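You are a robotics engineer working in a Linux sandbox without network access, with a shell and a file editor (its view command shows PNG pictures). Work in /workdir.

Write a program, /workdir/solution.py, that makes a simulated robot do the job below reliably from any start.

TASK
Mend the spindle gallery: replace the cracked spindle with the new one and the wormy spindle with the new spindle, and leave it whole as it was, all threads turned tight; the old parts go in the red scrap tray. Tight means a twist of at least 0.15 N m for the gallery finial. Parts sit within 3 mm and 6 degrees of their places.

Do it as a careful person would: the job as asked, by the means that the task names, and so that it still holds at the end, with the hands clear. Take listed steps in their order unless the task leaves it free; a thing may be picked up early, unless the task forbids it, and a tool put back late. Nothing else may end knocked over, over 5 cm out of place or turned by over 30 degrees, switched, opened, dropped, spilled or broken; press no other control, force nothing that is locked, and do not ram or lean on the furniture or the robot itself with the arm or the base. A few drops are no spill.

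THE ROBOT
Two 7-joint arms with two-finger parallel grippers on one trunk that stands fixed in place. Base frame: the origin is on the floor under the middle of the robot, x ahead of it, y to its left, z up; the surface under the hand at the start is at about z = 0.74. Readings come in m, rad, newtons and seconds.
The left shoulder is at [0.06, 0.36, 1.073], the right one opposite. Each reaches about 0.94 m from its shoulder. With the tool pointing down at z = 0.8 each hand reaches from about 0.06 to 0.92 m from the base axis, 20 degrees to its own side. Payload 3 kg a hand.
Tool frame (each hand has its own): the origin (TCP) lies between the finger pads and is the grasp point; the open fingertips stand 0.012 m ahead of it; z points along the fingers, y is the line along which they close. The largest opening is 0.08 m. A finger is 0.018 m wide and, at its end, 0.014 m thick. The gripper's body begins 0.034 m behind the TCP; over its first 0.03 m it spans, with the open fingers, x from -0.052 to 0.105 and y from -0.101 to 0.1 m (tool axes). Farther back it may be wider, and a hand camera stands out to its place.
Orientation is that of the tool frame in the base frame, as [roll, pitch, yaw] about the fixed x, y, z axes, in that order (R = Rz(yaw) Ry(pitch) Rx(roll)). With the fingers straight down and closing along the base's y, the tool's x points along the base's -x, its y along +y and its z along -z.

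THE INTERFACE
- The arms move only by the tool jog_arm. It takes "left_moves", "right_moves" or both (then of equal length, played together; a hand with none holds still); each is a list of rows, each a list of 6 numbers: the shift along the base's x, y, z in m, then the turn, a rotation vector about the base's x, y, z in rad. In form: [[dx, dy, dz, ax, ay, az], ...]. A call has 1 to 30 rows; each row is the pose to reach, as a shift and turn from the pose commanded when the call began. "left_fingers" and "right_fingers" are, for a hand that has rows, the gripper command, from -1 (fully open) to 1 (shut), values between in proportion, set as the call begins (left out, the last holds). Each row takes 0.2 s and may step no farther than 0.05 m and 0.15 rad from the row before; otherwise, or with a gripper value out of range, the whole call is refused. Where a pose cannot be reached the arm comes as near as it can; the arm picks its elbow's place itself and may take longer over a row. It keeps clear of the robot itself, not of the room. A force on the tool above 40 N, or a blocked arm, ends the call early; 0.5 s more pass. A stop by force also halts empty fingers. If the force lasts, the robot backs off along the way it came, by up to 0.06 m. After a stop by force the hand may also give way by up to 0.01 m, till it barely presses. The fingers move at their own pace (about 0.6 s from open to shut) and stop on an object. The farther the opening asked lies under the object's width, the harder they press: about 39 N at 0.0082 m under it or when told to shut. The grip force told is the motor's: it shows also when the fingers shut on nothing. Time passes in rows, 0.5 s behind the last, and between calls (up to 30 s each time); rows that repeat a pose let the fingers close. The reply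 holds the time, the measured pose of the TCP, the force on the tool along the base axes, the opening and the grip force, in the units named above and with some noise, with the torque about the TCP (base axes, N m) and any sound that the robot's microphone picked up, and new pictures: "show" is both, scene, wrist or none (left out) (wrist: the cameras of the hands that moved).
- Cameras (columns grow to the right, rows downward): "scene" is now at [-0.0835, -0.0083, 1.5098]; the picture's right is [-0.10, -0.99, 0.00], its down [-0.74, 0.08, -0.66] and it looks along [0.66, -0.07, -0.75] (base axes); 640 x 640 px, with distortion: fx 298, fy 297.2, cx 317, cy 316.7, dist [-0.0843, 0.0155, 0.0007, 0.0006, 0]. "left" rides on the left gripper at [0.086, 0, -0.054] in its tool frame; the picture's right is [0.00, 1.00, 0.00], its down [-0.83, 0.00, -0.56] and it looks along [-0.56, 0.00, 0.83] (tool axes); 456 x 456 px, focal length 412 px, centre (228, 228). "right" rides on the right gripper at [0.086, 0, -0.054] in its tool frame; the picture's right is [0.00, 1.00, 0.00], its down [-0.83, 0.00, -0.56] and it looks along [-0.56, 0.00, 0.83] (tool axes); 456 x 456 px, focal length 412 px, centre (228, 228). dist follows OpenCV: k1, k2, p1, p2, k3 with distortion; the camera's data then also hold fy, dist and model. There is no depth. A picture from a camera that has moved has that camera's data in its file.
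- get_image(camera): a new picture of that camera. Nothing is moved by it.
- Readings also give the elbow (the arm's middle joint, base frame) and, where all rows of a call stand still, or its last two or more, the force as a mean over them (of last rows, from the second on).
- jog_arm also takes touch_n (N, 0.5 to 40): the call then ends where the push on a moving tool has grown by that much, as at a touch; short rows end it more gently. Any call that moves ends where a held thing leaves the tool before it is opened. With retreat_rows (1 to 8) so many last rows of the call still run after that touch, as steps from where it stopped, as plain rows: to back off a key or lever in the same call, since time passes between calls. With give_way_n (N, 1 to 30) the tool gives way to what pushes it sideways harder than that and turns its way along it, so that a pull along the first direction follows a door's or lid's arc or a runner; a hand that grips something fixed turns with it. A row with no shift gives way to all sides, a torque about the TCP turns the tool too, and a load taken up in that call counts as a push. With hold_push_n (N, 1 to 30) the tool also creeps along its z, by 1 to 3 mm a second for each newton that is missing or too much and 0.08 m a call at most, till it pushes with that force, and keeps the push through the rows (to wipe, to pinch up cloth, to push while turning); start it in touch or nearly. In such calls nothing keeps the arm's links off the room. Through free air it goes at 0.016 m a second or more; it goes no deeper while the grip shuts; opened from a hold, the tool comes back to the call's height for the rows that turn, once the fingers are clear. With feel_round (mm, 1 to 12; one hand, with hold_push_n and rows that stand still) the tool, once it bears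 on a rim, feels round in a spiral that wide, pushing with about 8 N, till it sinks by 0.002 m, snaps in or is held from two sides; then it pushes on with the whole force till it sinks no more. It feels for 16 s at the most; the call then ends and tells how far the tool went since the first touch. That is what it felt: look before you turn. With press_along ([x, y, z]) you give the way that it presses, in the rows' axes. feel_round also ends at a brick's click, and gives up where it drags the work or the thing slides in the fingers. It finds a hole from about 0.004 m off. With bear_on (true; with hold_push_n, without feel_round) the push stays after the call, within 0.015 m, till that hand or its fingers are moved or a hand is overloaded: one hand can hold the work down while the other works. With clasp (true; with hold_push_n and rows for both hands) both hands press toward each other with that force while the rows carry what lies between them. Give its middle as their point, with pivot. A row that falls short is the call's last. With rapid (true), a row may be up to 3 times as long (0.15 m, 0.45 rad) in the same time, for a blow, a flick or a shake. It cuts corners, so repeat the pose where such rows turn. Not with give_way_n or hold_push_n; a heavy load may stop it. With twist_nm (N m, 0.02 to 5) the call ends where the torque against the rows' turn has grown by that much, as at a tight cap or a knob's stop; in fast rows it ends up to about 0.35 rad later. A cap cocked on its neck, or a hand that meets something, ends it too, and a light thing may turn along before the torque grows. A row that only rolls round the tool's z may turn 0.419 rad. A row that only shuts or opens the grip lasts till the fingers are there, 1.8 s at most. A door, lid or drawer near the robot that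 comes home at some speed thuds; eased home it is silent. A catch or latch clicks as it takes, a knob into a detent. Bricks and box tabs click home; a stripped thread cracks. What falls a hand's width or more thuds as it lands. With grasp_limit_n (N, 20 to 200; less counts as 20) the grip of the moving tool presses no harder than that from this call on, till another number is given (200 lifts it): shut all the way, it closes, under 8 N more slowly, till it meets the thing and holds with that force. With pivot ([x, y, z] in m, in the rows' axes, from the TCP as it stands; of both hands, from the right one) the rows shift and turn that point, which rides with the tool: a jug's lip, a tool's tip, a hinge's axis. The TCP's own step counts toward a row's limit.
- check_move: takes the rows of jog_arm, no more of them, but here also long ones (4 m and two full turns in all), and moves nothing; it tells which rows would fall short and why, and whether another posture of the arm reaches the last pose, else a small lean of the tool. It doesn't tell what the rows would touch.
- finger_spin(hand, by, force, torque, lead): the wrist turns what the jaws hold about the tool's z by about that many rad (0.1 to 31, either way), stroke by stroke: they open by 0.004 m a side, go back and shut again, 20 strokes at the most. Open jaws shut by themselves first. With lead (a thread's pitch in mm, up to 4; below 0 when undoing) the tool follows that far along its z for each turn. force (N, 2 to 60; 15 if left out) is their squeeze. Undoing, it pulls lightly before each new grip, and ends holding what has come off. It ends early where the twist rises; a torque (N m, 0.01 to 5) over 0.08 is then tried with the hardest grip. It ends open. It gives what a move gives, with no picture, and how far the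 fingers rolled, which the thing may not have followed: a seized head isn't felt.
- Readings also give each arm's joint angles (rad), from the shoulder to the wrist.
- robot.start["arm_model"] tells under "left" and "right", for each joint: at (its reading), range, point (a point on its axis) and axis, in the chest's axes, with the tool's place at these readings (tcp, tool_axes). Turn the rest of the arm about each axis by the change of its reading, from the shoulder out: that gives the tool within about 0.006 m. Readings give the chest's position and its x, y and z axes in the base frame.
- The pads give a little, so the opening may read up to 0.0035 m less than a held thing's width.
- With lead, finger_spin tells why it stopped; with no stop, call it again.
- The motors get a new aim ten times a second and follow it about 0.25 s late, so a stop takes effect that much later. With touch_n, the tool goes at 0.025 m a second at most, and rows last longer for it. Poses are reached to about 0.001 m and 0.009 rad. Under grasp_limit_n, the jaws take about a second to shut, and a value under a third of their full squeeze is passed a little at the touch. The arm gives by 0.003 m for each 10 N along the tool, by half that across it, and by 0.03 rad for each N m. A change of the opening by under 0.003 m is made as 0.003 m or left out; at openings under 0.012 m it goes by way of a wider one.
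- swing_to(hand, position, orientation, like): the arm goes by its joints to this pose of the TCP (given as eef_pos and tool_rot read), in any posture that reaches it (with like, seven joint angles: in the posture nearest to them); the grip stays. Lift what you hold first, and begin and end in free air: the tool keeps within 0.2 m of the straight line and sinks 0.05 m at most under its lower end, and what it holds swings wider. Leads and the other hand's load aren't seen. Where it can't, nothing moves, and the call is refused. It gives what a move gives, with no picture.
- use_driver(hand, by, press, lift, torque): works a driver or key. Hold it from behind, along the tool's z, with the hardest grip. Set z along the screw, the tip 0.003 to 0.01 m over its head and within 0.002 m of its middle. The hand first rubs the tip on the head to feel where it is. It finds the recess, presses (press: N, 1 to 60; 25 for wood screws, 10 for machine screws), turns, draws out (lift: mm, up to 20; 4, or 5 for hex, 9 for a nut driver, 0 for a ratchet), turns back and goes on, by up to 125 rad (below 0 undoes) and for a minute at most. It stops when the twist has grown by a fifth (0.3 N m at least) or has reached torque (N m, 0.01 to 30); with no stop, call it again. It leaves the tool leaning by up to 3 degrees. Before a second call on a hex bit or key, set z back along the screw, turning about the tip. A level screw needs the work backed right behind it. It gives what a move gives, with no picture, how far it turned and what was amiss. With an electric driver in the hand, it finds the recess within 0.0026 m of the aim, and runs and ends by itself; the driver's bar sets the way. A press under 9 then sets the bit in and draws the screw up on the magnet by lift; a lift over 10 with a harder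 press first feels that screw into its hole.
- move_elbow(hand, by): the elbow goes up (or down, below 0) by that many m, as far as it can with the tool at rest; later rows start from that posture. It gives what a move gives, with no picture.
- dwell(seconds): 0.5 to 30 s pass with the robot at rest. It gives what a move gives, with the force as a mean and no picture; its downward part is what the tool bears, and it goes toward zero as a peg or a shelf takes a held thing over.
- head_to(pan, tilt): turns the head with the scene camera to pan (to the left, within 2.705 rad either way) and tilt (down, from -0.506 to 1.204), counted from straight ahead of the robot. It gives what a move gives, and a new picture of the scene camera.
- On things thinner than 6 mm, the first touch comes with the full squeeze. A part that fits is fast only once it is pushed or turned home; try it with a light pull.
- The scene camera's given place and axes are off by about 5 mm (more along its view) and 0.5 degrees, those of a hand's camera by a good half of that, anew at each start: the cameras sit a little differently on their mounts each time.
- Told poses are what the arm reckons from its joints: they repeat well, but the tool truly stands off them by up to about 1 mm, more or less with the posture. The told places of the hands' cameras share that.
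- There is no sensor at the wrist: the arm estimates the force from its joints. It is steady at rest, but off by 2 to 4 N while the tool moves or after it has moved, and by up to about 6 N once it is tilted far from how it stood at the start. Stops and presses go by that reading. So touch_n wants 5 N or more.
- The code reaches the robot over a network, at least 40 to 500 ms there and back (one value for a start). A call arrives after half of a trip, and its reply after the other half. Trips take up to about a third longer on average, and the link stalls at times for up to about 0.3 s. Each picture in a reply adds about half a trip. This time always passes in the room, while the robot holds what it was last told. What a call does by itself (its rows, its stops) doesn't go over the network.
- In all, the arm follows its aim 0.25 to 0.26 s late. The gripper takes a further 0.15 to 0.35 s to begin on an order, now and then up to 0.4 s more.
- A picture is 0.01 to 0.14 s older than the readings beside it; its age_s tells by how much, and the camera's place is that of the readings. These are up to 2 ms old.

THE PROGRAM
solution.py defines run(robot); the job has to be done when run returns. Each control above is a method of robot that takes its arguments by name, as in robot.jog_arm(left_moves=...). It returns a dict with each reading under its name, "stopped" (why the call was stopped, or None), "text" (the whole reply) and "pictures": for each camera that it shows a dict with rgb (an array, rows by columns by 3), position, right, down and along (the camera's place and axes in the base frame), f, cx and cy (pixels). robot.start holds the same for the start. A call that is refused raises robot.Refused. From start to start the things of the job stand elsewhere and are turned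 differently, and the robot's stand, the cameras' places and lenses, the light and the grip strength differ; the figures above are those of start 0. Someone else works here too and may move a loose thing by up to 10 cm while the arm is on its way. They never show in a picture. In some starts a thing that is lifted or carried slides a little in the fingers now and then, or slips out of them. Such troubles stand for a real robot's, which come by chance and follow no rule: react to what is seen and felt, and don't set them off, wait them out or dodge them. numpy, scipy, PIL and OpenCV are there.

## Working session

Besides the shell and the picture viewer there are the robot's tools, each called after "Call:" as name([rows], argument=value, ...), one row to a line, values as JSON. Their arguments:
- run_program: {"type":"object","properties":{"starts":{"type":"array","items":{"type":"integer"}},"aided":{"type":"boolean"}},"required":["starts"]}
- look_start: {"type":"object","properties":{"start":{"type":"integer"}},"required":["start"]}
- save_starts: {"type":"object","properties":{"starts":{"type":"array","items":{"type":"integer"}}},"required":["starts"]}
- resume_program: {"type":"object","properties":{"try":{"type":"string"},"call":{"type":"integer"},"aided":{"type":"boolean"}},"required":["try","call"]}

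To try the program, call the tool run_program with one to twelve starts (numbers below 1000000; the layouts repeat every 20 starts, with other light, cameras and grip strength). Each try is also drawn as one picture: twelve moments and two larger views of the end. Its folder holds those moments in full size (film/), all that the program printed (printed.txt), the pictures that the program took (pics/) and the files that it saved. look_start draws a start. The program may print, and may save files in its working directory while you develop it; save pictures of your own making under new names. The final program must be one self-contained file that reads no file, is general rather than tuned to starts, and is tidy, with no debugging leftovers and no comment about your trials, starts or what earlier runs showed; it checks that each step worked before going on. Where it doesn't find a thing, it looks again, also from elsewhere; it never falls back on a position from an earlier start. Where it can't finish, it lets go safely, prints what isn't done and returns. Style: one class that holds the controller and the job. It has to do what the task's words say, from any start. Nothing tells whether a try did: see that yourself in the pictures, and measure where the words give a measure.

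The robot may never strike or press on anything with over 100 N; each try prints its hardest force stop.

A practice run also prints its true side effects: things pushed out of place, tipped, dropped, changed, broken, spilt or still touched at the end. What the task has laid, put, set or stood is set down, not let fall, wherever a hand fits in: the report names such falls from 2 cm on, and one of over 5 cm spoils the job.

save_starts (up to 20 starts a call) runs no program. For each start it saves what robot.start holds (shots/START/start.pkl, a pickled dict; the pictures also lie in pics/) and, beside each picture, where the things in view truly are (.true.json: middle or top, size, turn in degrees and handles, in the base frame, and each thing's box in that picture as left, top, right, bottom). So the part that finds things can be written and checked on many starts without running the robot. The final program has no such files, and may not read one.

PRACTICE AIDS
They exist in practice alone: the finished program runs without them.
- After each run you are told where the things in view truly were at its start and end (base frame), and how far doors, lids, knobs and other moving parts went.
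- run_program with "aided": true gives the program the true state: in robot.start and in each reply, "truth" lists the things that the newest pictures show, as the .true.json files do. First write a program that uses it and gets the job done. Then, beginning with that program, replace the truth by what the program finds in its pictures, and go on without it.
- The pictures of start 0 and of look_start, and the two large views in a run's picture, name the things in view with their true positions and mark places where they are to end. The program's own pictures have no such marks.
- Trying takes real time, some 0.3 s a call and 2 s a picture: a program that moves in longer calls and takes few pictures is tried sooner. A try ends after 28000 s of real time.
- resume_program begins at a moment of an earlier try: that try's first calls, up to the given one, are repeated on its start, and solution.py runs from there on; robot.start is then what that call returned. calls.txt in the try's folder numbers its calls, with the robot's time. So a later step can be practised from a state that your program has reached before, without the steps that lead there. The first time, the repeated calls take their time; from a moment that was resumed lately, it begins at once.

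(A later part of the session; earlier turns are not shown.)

View /workdir/pics/z.png

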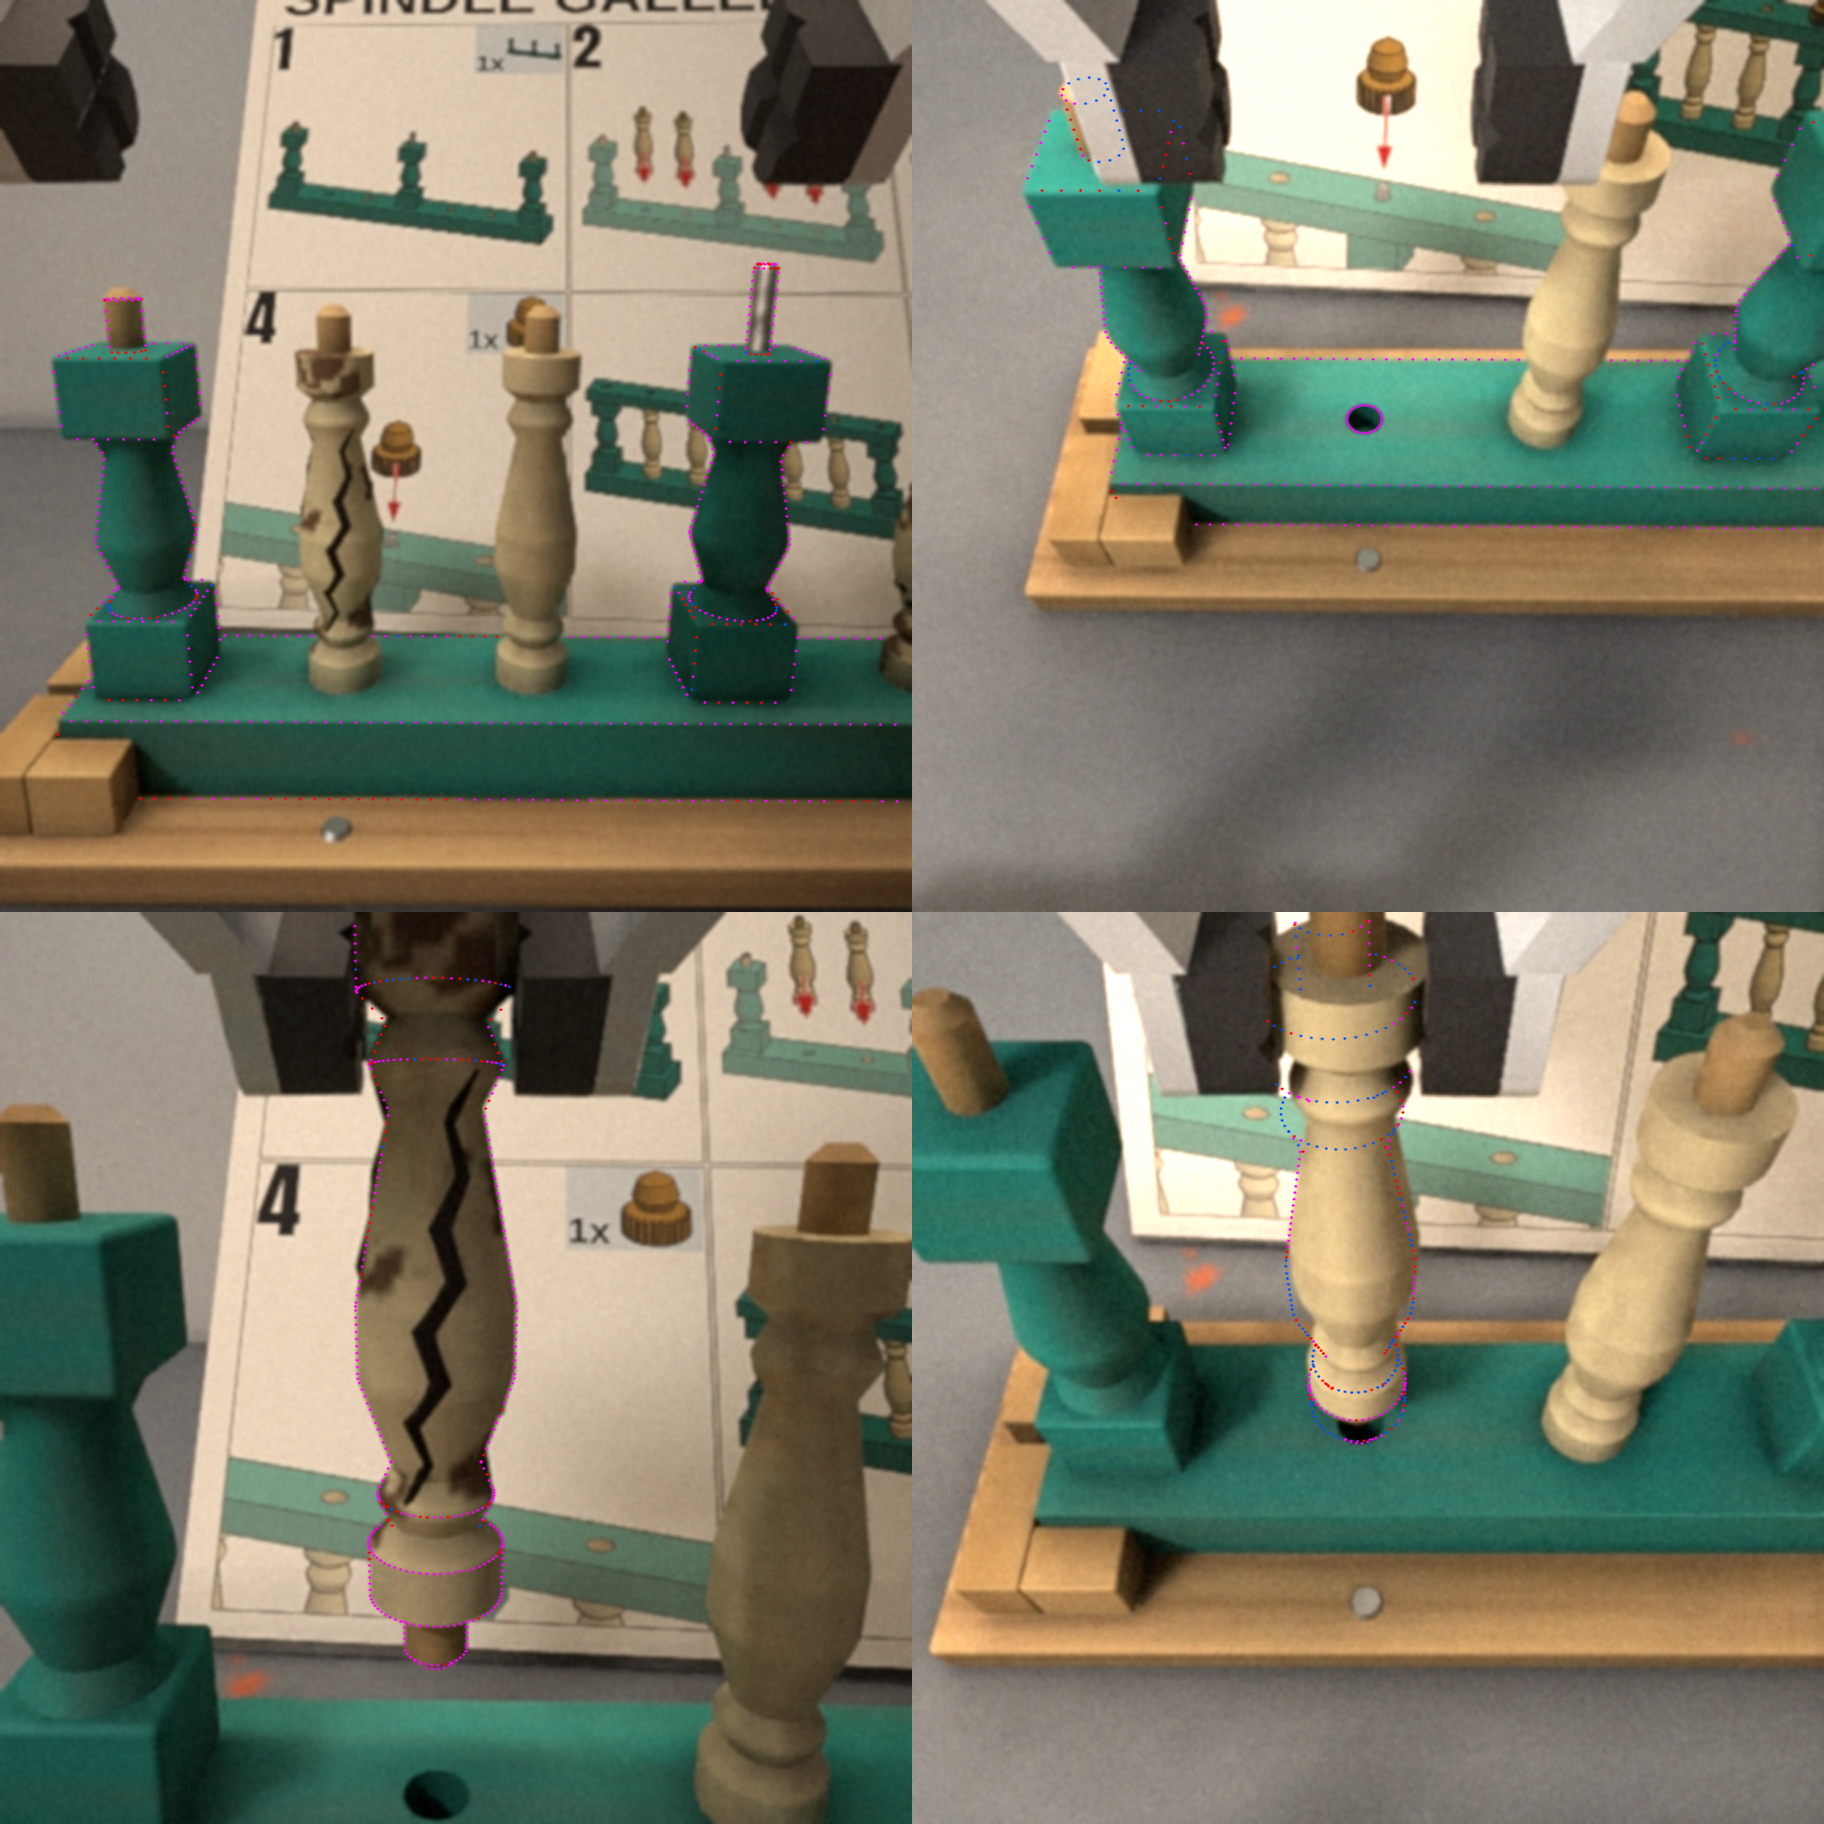

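```bash
cd /workdir && ls -la . dev runs && cat dev/vis.py
```

```text
.:
total 32
drwxr-xr-x  7 agent agent 4096 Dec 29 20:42 .
drwxr-xr-x 22 root  root  4096 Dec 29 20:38 ..
drwxr-xr-x  2 agent agent 4096 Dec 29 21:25 dev
drwxr-xr-x  2 agent agent 4096 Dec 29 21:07 pics
drwxr-xr-x  9 agent agent 4096 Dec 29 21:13 runs
drwxr-xr-x 22 agent agent 4096 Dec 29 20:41 shots
-rw-r--r--  1 agent agent 2926 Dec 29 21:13 solution.py
drwxr-xr-x  3 agent agent 4096 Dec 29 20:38 start0

dev:
total 48
drwxr-xr-x 2 agent agent  4096 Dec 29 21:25 .
drwxr-xr-x 7 agent agent  4096 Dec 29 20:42 ..
-rw-r--r-- 1 agent agent  2548 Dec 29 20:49 base.py
-rw-r--r-- 1 agent agent  1209 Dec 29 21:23 dbg.py
-rw-r--r-- 1 agent agent  1377 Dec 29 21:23 geo.py
-rw-r--r-- 1 agent agent   652 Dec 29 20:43 mont.py
-rw-r--r-- 1 agent agent  1820 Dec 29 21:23 t1.py
-rw-r--r-- 1 agent agent  2304 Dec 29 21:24 t2.py
-rw-r--r-- 1 agent agent  3309 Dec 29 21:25 t3.py
-rw-r--r-- 1 agent agent 11660 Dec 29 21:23 vis.py

runs:
total 36
drwxr-xr-x 9 agent agent 4096 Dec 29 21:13 .
drwxr-xr-x 7 agent agent 4096 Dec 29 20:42 ..
drwxr-xr-x 4 agent agent 4096 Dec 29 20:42 002_start0
drwxr-xr-x 4 agent agent 4096 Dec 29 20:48 003_start0
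drwxr-xr-x 4 agent agent 4096 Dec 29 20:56 004_start0
drwxr-xr-x 4 agent agent 4096 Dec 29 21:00 005_start0
drwxr-xr-x 4 agent agent 4096 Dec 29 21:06 006_start0
drwxr-xr-x 4 agent agent 4096 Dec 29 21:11 007_start0
drwxr-xr-x 4 agent agent 4096 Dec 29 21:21 008_start0
from types import SimpleNamespace as NS

import cv2
import numpy as np
from scipy.ndimage import gaussian_filter1d
from scipy.spatial.transform import Rotation

MM = 0.001
UP = np.array([0.0, 0.0, 1.0])


# ---------------------------------------------------------------- poses

def turn(vector):
    return Rotation.from_rotvec(vector).as_matrix()


def pose(p, R=None):
    T = np.eye(4)
    T[:3, 3] = p
    if R is not None:
        T[:3, :3] = R
    return T


def nudge(T, d):
    """T shifted by d[:3] and turned by d[3:], both in its own axes."""
    return T @ pose(d[:3], turn(d[3:]))


def place(T, points):
    return np.asarray(points, float) @ T[:3, :3].T + T[:3, 3]


def inverse(T):
    return pose(-T[:3, :3].T @ T[:3, 3], T[:3, :3].T)


def unit(v):
    return v / np.maximum(np.linalg.norm(v, axis=-1, keepdims=True), 1e-12)


# ---------------------------------------------------------------- shapes

def box(size, z, at=(0, 0), traced=True):
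    low = np.array([at[0] - size[0] / 2, at[1] - size[1] / 2, z[0]]) * MM
    high = np.array([at[0] + size[0] / 2, at[1] + size[1] / 2, z[1]]) * MM
    return NS(kind='box', low=low, high=high, traced=traced)


def lathe(profile, at=(0, 0), lift=0, traced=True):
    z, r = np.array(profile, float).T * MM
    return NS(kind='lathe', z=z + lift * MM, r=r, at=np.array(at) * MM, traced=traced)


def bore(radius, z, at):
    return NS(kind='bore', r=radius * MM, z=z * MM, at=np.array(at) * MM, traced=True)


def bounds(s):
    if s.kind == 'box':
        return s.low, s.high
    return np.r_[s.at - s.r.max(), s.z[0]], np.r_[s.at + s.r.max(), s.z[-1]]


def hidden(shapes, points, eye, skin=0.15 * MM):
    """Which points have one of the solid shapes between them and the eye."""
    way = eye - points
    way[np.abs(way) < 1e-9] = 1e-9
    out = np.zeros(len(points), bool)
    for s in shapes:
        if s.kind == 'bore':
            continue
        low, high = bounds(s)
        a, b = (low + skin - points) / way, (high - skin - points) / way
        enter = np.maximum(np.minimum(a, b).max(1), 0)
        leave = np.minimum(np.maximum(a, b).min(1), 1)
        hit = np.flatnonzero((enter < leave) & ~out)
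        if s.kind == 'lathe' and len(hit):
            t = np.linspace(enter[hit], leave[hit], 40, axis=1)
            q = points[hit, None] + t[..., None] * way[hit, None]
            radius = np.linalg.norm(q[..., :2] - s.at, axis=2)
            hit = hit[(radius < np.interp(q[..., 2], s.z, s.r) - skin).any(1)]
        out[hit] = True
    return out


def ring(at, radius, z, gap):
    angle = np.linspace(0, 2 * np.pi, int(np.clip(2 * np.pi * radius / gap, 12, 64)), endpoint=False)
    out = np.c_[np.cos(angle), np.sin(angle), 0 * angle]
    return np.r_[at, z] + radius * out, np.cross(UP, out), out


def outline(s, eye, gap):
    """Yields (points, tangents, outward directions, is-silhouette) for the edges of a shape."""
    if s.kind == 'bore':
        points, tangents, out = ring(s.at, s.r, s.z, gap / 2)
        if eye[2] > s.z:
            yield points, tangents, -out, np.ones(len(points), bool)
    elif s.kind == 'box':
        axes = np.eye(3)
        for k, i, j in ((0, 1, 2), (1, 2, 0), (2, 0, 1)):
            count = max(2, int((s.high[k] - s.low[k]) / gap / 2))
            along = np.linspace(s.low[k], s.high[k], count + 2)[1:-1]
            for si, ci in ((-1, s.low[i]), (1, s.high[i])):
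                for sj, cj in ((-1, s.low[j]), (1, s.high[j])):
                    faces = int(si * (eye[i] - ci) > 0) + int(sj * (eye[j] - cj) > 0)
                    if faces:
                        points = np.outer(along, axes[k]) + ci * axes[i] + cj * axes[j]
                        yield (points, np.tile(axes[k], (count, 1)),
                               np.tile(si * axes[i] + sj * axes[j], (count, 1)), np.full(count, faces == 1))
    else:
        z, r = np.r_[s.z[0], s.z, s.z[-1]], np.r_[0, s.r, 0]
        slope = unit(np.c_[np.diff(r), np.diff(z)])
        e = eye[:2] - s.at
        far, bearing = np.linalg.norm(e) + 1e-9, np.arctan2(e[1], e[0])
        for i, (dr, dz) in enumerate(slope):
            if i:
                points, tangents, out = ring(s.at, r[i], z[i], gap)
                normals = [b * out - a * UP for a, b in slope[i - 1:i + 1]]
                faces = sum(((n * (eye - points)).sum(1) > 0).astype(int) for n in normals)
                bend = slope[i - 1, 0] * dz - slope[i - 1, 1] * dr
                keep = ((faces == 1) & (bend > 0)) | ((faces == 2) & (bend > 0.6))
                yield points[keep], tangents[keep], (normals[0] + normals[1])[keep], faces[keep] == 1
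            cosine = (r[i] + (eye[2] - z[i]) * dr / dz) / far if dz > 0.1 else 1.0
            count = int((z[i + 1] - z[i]) / gap)
            if abs(cosine) < 1 and count:
                share = (np.arange(count) + 0.5) / count
                for angle in (bearing + np.arccos(cosine), bearing - np.arccos(cosine)):
                    out = np.array([np.cos(angle), np.sin(angle), 0])
                    start = np.r_[s.at, z[i]] + r[i] * out
                    step = (r[i + 1] - r[i]) * out + (z[i + 1] - z[i]) * UP
                    yield (start + np.outer(share, step), np.tile(unit(step), (count, 1)),
                           np.tile(dz * out - dr * UP, (count, 1)), np.ones(count, bool))


# ---------------------------------------------------------------- pictures

def make_view(picture, mount=np.zeros(6), covers=()):
    told = pose(picture['position'], Rotation.from_matrix(
        np.c_[picture['right'], picture['down'], picture['along']]).as_matrix())
    rgb = cv2.GaussianBlur(np.asarray(picture['rgb'], np.float32), (0, 0), 0.6)
    return NS(rgb=rgb, told=told, eye=nudge(told, mount), covers=list(covers),
              focal=np.array([picture['f'], picture.get('fy', picture['f'])]),
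              centre=np.array([picture['cx'], picture['cy']]), dist=picture.get('dist'))


def project(view, points, eye=None):
    q = place(inverse(view.eye if eye is None else eye), points)
    xy = q[..., :2] / np.maximum(q[..., 2:], 1e-4)
    if view.dist is not None:
        k1, k2, p1, p2, k3 = view.dist
        x, y = np.clip(xy[..., 0], -2, 2), np.clip(xy[..., 1], -2, 2)
        r2 = x * x + y * y
        gain = 1 + r2 * (k1 + r2 * (k2 + r2 * k3))
        xy = np.stack([x * gain + 2 * p1 * x * y + p2 * (r2 + 2 * x * x),
                       y * gain + 2 * p2 * x * y + p1 * (r2 + 2 * y * y)], -1)
    return xy * view.focal + view.centre


def in_frame(view, pixels, margin=0):
    size = np.array(view.rgb.shape[1::-1])
    return ((pixels >= margin) & (pixels <= size - 1 - margin)).all(-1)


def sample(image, pixels):
    flat = np.asarray(pixels, np.float32).reshape(-1, 2)
    padded = np.zeros((len(flat) // 1000 + 1, 1000, 2), np.float32)
    padded.reshape(-1, 2)[:len(flat)] = flat
    values = cv2.remap(image, padded, None, cv2.INTER_LINEAR, borderMode=cv2.BORDER_REPLICATE)
    return values.reshape(-1, *image.shape[2:])[:len(flat)].reshape(*pixels.shape[:-1], *image.shape[2:])


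def covered(view, points):
    out = np.zeros(len(points), bool)
    for shapes, T in view.covers:
        back = inverse(T)
        out |= hidden(shapes, place(back, points), place(back, view.eye[:3, 3]))
    return out


def trace(view, shapes, T, spacing=3.0):
    """The visible edge points of a thing at pose T, with their pixels and outward normals there."""
    eye = place(inverse(T), view.eye[:3, 3])
    gap = spacing * max(np.linalg.norm(eye), 0.1) / view.focal[0]
    parts = [(*edge, np.full(len(edge[0]), i)) for i, s in enumerate(shapes) if s.traced
             for edge in outline(s, eye, gap)]
    points, tangents, outward, silhouette, part = (np.concatenate(c) for c in zip(*parts))
    pixels = project(view, place(T, points))
    keep = np.flatnonzero(in_frame(view, pixels, 3))
    keep = keep[~hidden(shapes, points[keep], eye) & ~covered(view, place(T, points[keep]))]
    points, pixels = points[keep], pixels[keep]
    along = unit(project(view, place(T, points + 1e-4 * tangents[keep])) - pixels)
    normals = np.c_[along[:, 1], -along[:, 0]]
    out = project(view, place(T, points + 1e-4 * outward[keep])) - pixels
    normals *= np.where((normals * out).sum(1) < 0, -1, 1)[:, None]
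    return NS(points=points, pixels=pixels, normals=normals, silhouette=silhouette[keep], part=part[keep])


def find_edges(view, marks, reach):
    """For each mark, how far along its normal the clearest edge within reach lies, and how sure that is."""
    steps = np.arange(-reach - 2, reach + 2.01, 0.5)
    along = marks.normals[:, ::-1] * [-1, 1]
    lines = marks.pixels[:, None] + steps[None, :, None] * marks.normals[:, None]
    colours = sum(sample(view.rgb, lines + k * along[:, None]) for k in (-1, 0, 1)) / 3
    slope = np.linalg.norm(gaussian_filter1d(colours, 1.4, axis=1, order=1, mode='nearest'), axis=2) * 2
    level = np.linalg.norm(colours, axis=2).mean(1) + 40
    clarity = slope / level[:, None]
    peak = (slope >= np.roll(slope, 1, 1)) & (slope > np.roll(slope, -1, 1)) & (np.abs(steps) <= reach)
    merit = peak * clarity / (clarity + 0.04) * np.exp(-0.5 * (steps / reach) ** 2)
    best = np.clip(merit.argmax(1), 1, len(steps) - 2)
    rows = np.arange(len(best))
    a, b, c = (slope[rows, best + k] for k in (-1, 0, 1))
    offset = steps[best] + 0.5 * np.clip((a - c) / np.minimum(2 * (a - 2 * b + c), -1e-6), -0.5, 0.5)
    sure = peak[rows, best] * np.clip((clarity[rows, best] - 0.008) / 0.03, 0, 1)
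    return offset, sure


def fit(views, shapes, T, spread, mount=None, reaches=(8, 6, 4, 3, 2, 2)):
    """Refines pose T so that the shapes' edges lie on those in the pictures.

    spread is how far the pose may be off, along and about its own axes. With a mount, the camera's
    offset from its told place is refined too. support is the share of edge points that were found.
    """
    spread = np.array(spread, float)
    x = np.zeros(6)
    if mount is not None:
        spread, x = np.r_[spread, [3 * MM] * 3, [0.006] * 3], np.r_[x, mount]
    support, count = 0.0, 0
    for reach in reaches:
        found = []
        for view in views:
            if mount is not None:
                view.eye = nudge(view.told, x[6:])
            marks = trace(view, shapes, nudge(T, x[:6]))
            if len(marks.points):
                offset, sure = find_edges(view, marks, reach)
                found.append((view, marks, marks.pixels + offset[:, None] * marks.normals, sure))
        if not found:
            return NS(T=T, support=0.0, count=0, mount=mount)

        def misses(x):
            at = nudge(T, x[:6])
            return np.concatenate([
                ((project(v, place(at, m.points), None if mount is None else nudge(v.told, x[6:])) - seen)
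                 * m.normals).sum(1) for v, m, seen, _ in found])

        sure = np.concatenate([f[3] for f in found])
        miss = misses(x)
        J = np.stack([(misses(x + 1e-5 * e) - miss) / 1e-5 for e in np.eye(len(x))], 1) * spread
        step = np.zeros(len(x))
        for scale in np.geomspace(reach / 2, max(0.6, reach / 6), 6):
            weight = sure / (1 + ((miss + J @ step) / scale) ** 2) ** 2 / 4
            step = -np.linalg.solve(J.T @ (J * weight[:, None]) + np.eye(len(x)),
                                    J.T @ (weight * miss) + x / spread)
        x = x + step * spread
        good = (np.abs(miss + J @ step) < 1.0) & (sure > 0.3)
        rim = np.concatenate([f[1].silhouette for f in found])
        support, count = float(good[rim].mean()) if rim.any() else 0.0, int(rim.sum())
    return NS(T=nudge(T, x[:6]), support=support, count=count, mount=x[6:])
```

```bash
cd /workdir && cat dev/base.py dev/dbg.py dev/geo.py dev/mont.py && cat solution.py | head -150
```

```text
import numpy as np, cv2, pickle
from scipy.spatial.transform import Rotation as Rot

def tool_R(yaw=0.0, lean=0.0):
    """fingers down; yaw 0: camera on the robot's side; lean>0 tips the fingers away from the camera side"""
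    R0 = np.diag([-1.0, 1.0, -1.0])
    return Rot.from_euler('z', yaw).as_matrix() @ Rot.from_euler('y', -lean).as_matrix() @ R0

class Ctl:
    def __init__(self, robot):
        self.robot = robot
        self.last = robot.start
    def pos(self, h): return np.array(self.last[h + '_eef_pos'], float)
    def rot(self, h): return Rot.from_euler('xyz', self.last[h + '_tool_rot']).as_matrix()
    def call(self, name, **kw):
        r = getattr(self.robot, name)(**kw)
        if 'left_eef_pos' in r: self.last = r
        return r
    def say(self, h, tag=''):
        r = self.last
        print(tag, 't', r['time'], h, r[h+'_eef_pos'], r[h+'_tool_rot'], 'F', r[h+'_ft_force'], 'T', r[h+'_torque'], 'open', r[h+'_opening'], r[h+'_gripper_force'], 'stop', r['stopped'])
    def move(self, h, p=None, R=None, step=0.04, astep=0.13, fingers=None, hold=0, **kw):
        p0, R0 = self.pos(h), self.rot(h)
        d = np.zeros(3) if p is None else np.array(p) - p0
        a = np.zeros(3) if R is None else Rot.from_matrix(R @ R0.T).as_rotvec()
        n = int(max(1, np.ceil(np.linalg.norm(d) / step), np.ceil(np.linalg.norm(a) / astep)))
        if n + hold > 30:
            self.move(h, p0 + d / 2, Rot.from_rotvec(a / 2).as_matrix() @ R0, step, astep, fingers, **kw)
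            if self.last['stopped']: return self.last
            return self.move(h, p, R, step, astep, fingers, hold, **kw)
        rows = [[float(v) for v in np.r_[d, a] * min(1, (i + 1) / n)] for i in range(n + hold)]
        kw[h + '_moves'] = rows
        if fingers is not None: kw[h + '_fingers'] = fingers
        return self.call('jog_arm', **kw)
    def pic(self, cam):
        return self.robot.get_image(camera=cam)['pictures'][cam]
    def view(self, h, target, dist, yaw, lean):
        R = tool_R(yaw, lean)
        along = R @ np.array([-0.561, 0, 0.828])
        p = np.array(target) - dist * along - R @ np.array([0.086, 0, -0.054])
        return p, R

def brief(r):
    print('   |', ' | '.join(l for l in r['text'].split('\n') if not l.startswith(('left_','right_','chest','head','time'))))
def tr(r, keys=('finial','rail','spindle','base')):
    for o in r.get('truth', []):
        if any(k in o['name'] for k in keys) and 'leaflet' not in o['name'] and 'centre' in o: print('    ', o['name'], o['centre'], o['yaw'], o['tilt'])
import json, glob, cv2, numpy as np
def load_pic(path):
    path = path[:-4] if path.endswith('.png') else path
    d = json.load(open(path + '.json'))
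    d['rgb'] = cv2.imread(path + '.png')[..., ::-1].copy()
    return d
def overlay(V, view, items, scale=2, gain=None, rot=True, reach=2):
    im = view.rgb.copy()
    if gain is None: gain = min(2.5, 200 / np.percentile(im, 90))
    im = cv2.resize(np.clip(im * gain, 0, 255).astype('uint8')[..., ::-1].copy(), None, fx=scale, fy=scale, interpolation=cv2.INTER_CUBIC)
    for shapes, T in items:
        m = V.trace(view, shapes, T)
        if not len(m.points): continue
        off, sure = V.find_edges(view, m, reach)
        for p, o, s in zip(m.pixels, off, sure):
            col = (255, 0, 255) if (abs(o) < 1 and s > 0.3) else (0, 0, 255) if s > 0.3 else (255, 80, 0)
            cv2.circle(im, tuple(np.round(((p + 0.5) * scale - 0.5) * 16).astype(int)), 12, col, -1, cv2.LINE_AA, 4)
    return cv2.rotate(im, cv2.ROTATE_180) if rot else im
def grid(ims, out, cols=2):
    ims = list(ims)
    while len(ims) % cols: ims.append(np.zeros_like(ims[0]))
    cv2.imwrite(out, np.vstack([np.hstack(ims[i:i + cols]) for i in range(0, len(ims), cols)]))
import sys; sys.path.insert(0,'dev')
import vis as V, time
from vis import *
from dbg import *
from scipy.spatial import cKDTree
np.set_printoptions(precision=4, suppress=True, linewidth=150)
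def fit_geo(pairs, make, par, free, reaches=(4,3,3,2,2,2), sig=1.5):
    par = dict(par); p0 = dict(par)
    for reach in reaches:
        A=[];b=[];W=[]
        for v,T in pairs:
            m = trace(v, make(par), T, 2.0)
            if not len(m.points): continue
            off, s = find_edges(v, m, reach)
            cols=[]
            for k in free:
                q=dict(par); q[k]+=0.02
                m2=trace(v, make(q), T, 2.0)
                key=lambda m: np.c_[m.pixels, m.normals*6, m.part*50]
                d,i=cKDTree(key(m2)).query(key(m))
                dd=((m2.pixels[i]-m.pixels)*m.normals).sum(1)
                cols.append(np.where((d<0.3), dd/0.02, 0))
            A.append(np.stack(cols,1)); b.append(off); W.append(s)
        A=np.vstack(A);b=np.concatenate(b);W=np.concatenate(W)
        x=np.array([par[k]-p0[k] for k in free]); st=np.zeros(len(free))
        for sc in (reach,reach/2,reach/3,0.6,0.6):
            w=W/(1+((b-A@st)/sc)**2)**2
            st=np.linalg.solve(A.T@(A*w[:,None])+np.eye(len(free))/sig**2, A.T@(w*b)-x/sig**2)
        for k,d in zip(free,st): par[k]+=d
    print({k:round(float(par[k]),2) for k in free})
    return par
import cv2, sys, glob, numpy as np
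def mont(files, out, cols=4, scale=1.0, rot=False):
    ims=[]
    for f in files:
        im=cv2.imread(f)
        if rot and 'scene' not in f: im=cv2.rotate(im,cv2.ROTATE_180)
        im=cv2.resize(im,(int(456*scale),int(456*scale)),interpolation=cv2.INTER_CUBIC)
        cv2.putText(im,f.split('/')[-1][:-4],(3,14),0,0.5,(0,255,255),1)
        ims.append(im)
    while len(ims)%cols: ims.append(np.zeros_like(ims[0]))
    cv2.imwrite(out,np.vstack([np.hstack(ims[i:i+cols]) for i in range(0,len(ims),cols)]))
if __name__=='__main__':
    mont(sys.argv[4:], sys.argv[1], int(sys.argv[2]), float(sys.argv[3]), True)
import numpy as np, cv2, pickle
from scipy.spatial.transform import Rotation as Rot

def tool_R(yaw=0.0, lean=0.0):
    """fingers down; yaw 0: camera on the robot's side; lean>0 tips the fingers away from the camera side"""
    R0 = np.diag([-1.0, 1.0, -1.0])
    return Rot.from_euler('z', yaw).as_matrix() @ Rot.from_euler('y', -lean).as_matrix() @ R0

class Ctl:
    def __init__(self, robot):
        self.robot = robot
        self.last = robot.start
    def pos(self, h): return np.array(self.last[h + '_eef_pos'], float)
    def rot(self, h): return Rot.from_euler('xyz', self.last[h + '_tool_rot']).as_matrix()
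    def call(self, name, **kw):
        r = getattr(self.robot, name)(**kw)
        if 'left_eef_pos' in r: self.last = r
        return r
    def say(self, h, tag=''):
        r = self.last
        print(tag, 't', r['time'], h, r[h+'_eef_pos'], r[h+'_tool_rot'], 'F', r[h+'_ft_force'], 'T', r[h+'_torque'], 'open', r[h+'_opening'], r[h+'_gripper_force'], 'stop', r['stopped'])
    def move(self, h, p=None, R=None, step=0.04, astep=0.13, fingers=None, hold=0, **kw):
        p0, R0 = self.pos(h), self.rot(h)
        d = np.zeros(3) if p is None else np.array(p) - p0
        a = np.zeros(3) if R is None else Rot.from_matrix(R @ R0.T).as_rotvec()
        n = int(max(1, np.ceil(np.linalg.norm(d) / step), np.ceil(np.linalg.norm(a) / astep)))
        if n + hold > 30:
            self.move(h, p0 + d / 2, Rot.from_rotvec(a / 2).as_matrix() @ R0, step, astep, fingers, **kw)
            if self.last['stopped']: return self.last
            return self.move(h, p, R, step, astep, fingers, hold, **kw)
        rows = [[float(v) for v in np.r_[d, a] * min(1, (i + 1) / n)] for i in range(n + hold)]
        kw[h + '_moves'] = rows
        if fingers is not None: kw[h + '_fingers'] = fingers
        return self.call('jog_arm', **kw)
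    def pic(self, cam):
        return self.robot.get_image(camera=cam)['pictures'][cam]
    def view(self, h, target, dist, yaw, lean):
        R = tool_R(yaw, lean)
        along = R @ np.array([-0.561, 0, 0.828])
        p = np.array(target) - dist * along - R @ np.array([0.086, 0, -0.054])
        return p, R

def brief(r):
    print('   |', ' | '.join(l for l in r['text'].split('\n') if not l.startswith(('left_','right_','chest','head','time'))))
def tr(r, keys=('finial','rail','spindle','base')):
    for o in r.get('truth', []):
        if any(k in o['name'] for k in keys) and 'leaflet' not in o['name'] and 'centre' in o: print('    ', o['name'], o['centre'], o['yaw'], o['tilt'])

def run(robot):
    c = Ctl(robot)
    h = 'right'
    for by, tq in [(31, 0.25), (31, 0.25), (3, 0.25), (3, 0.4), (3, 0.6), (3, 0.9)]:
        r = c.call('finger_spin', hand=h, by=by, force=15, torque=tq, lead=1.0); c.say(h, 'spin %s' % tq); brief(r)
        r = robot.get_image(camera=h); tr(r, ['finial', 'base'])
    print([t for t in r['truth'] if 'finial' in t['name']])
```

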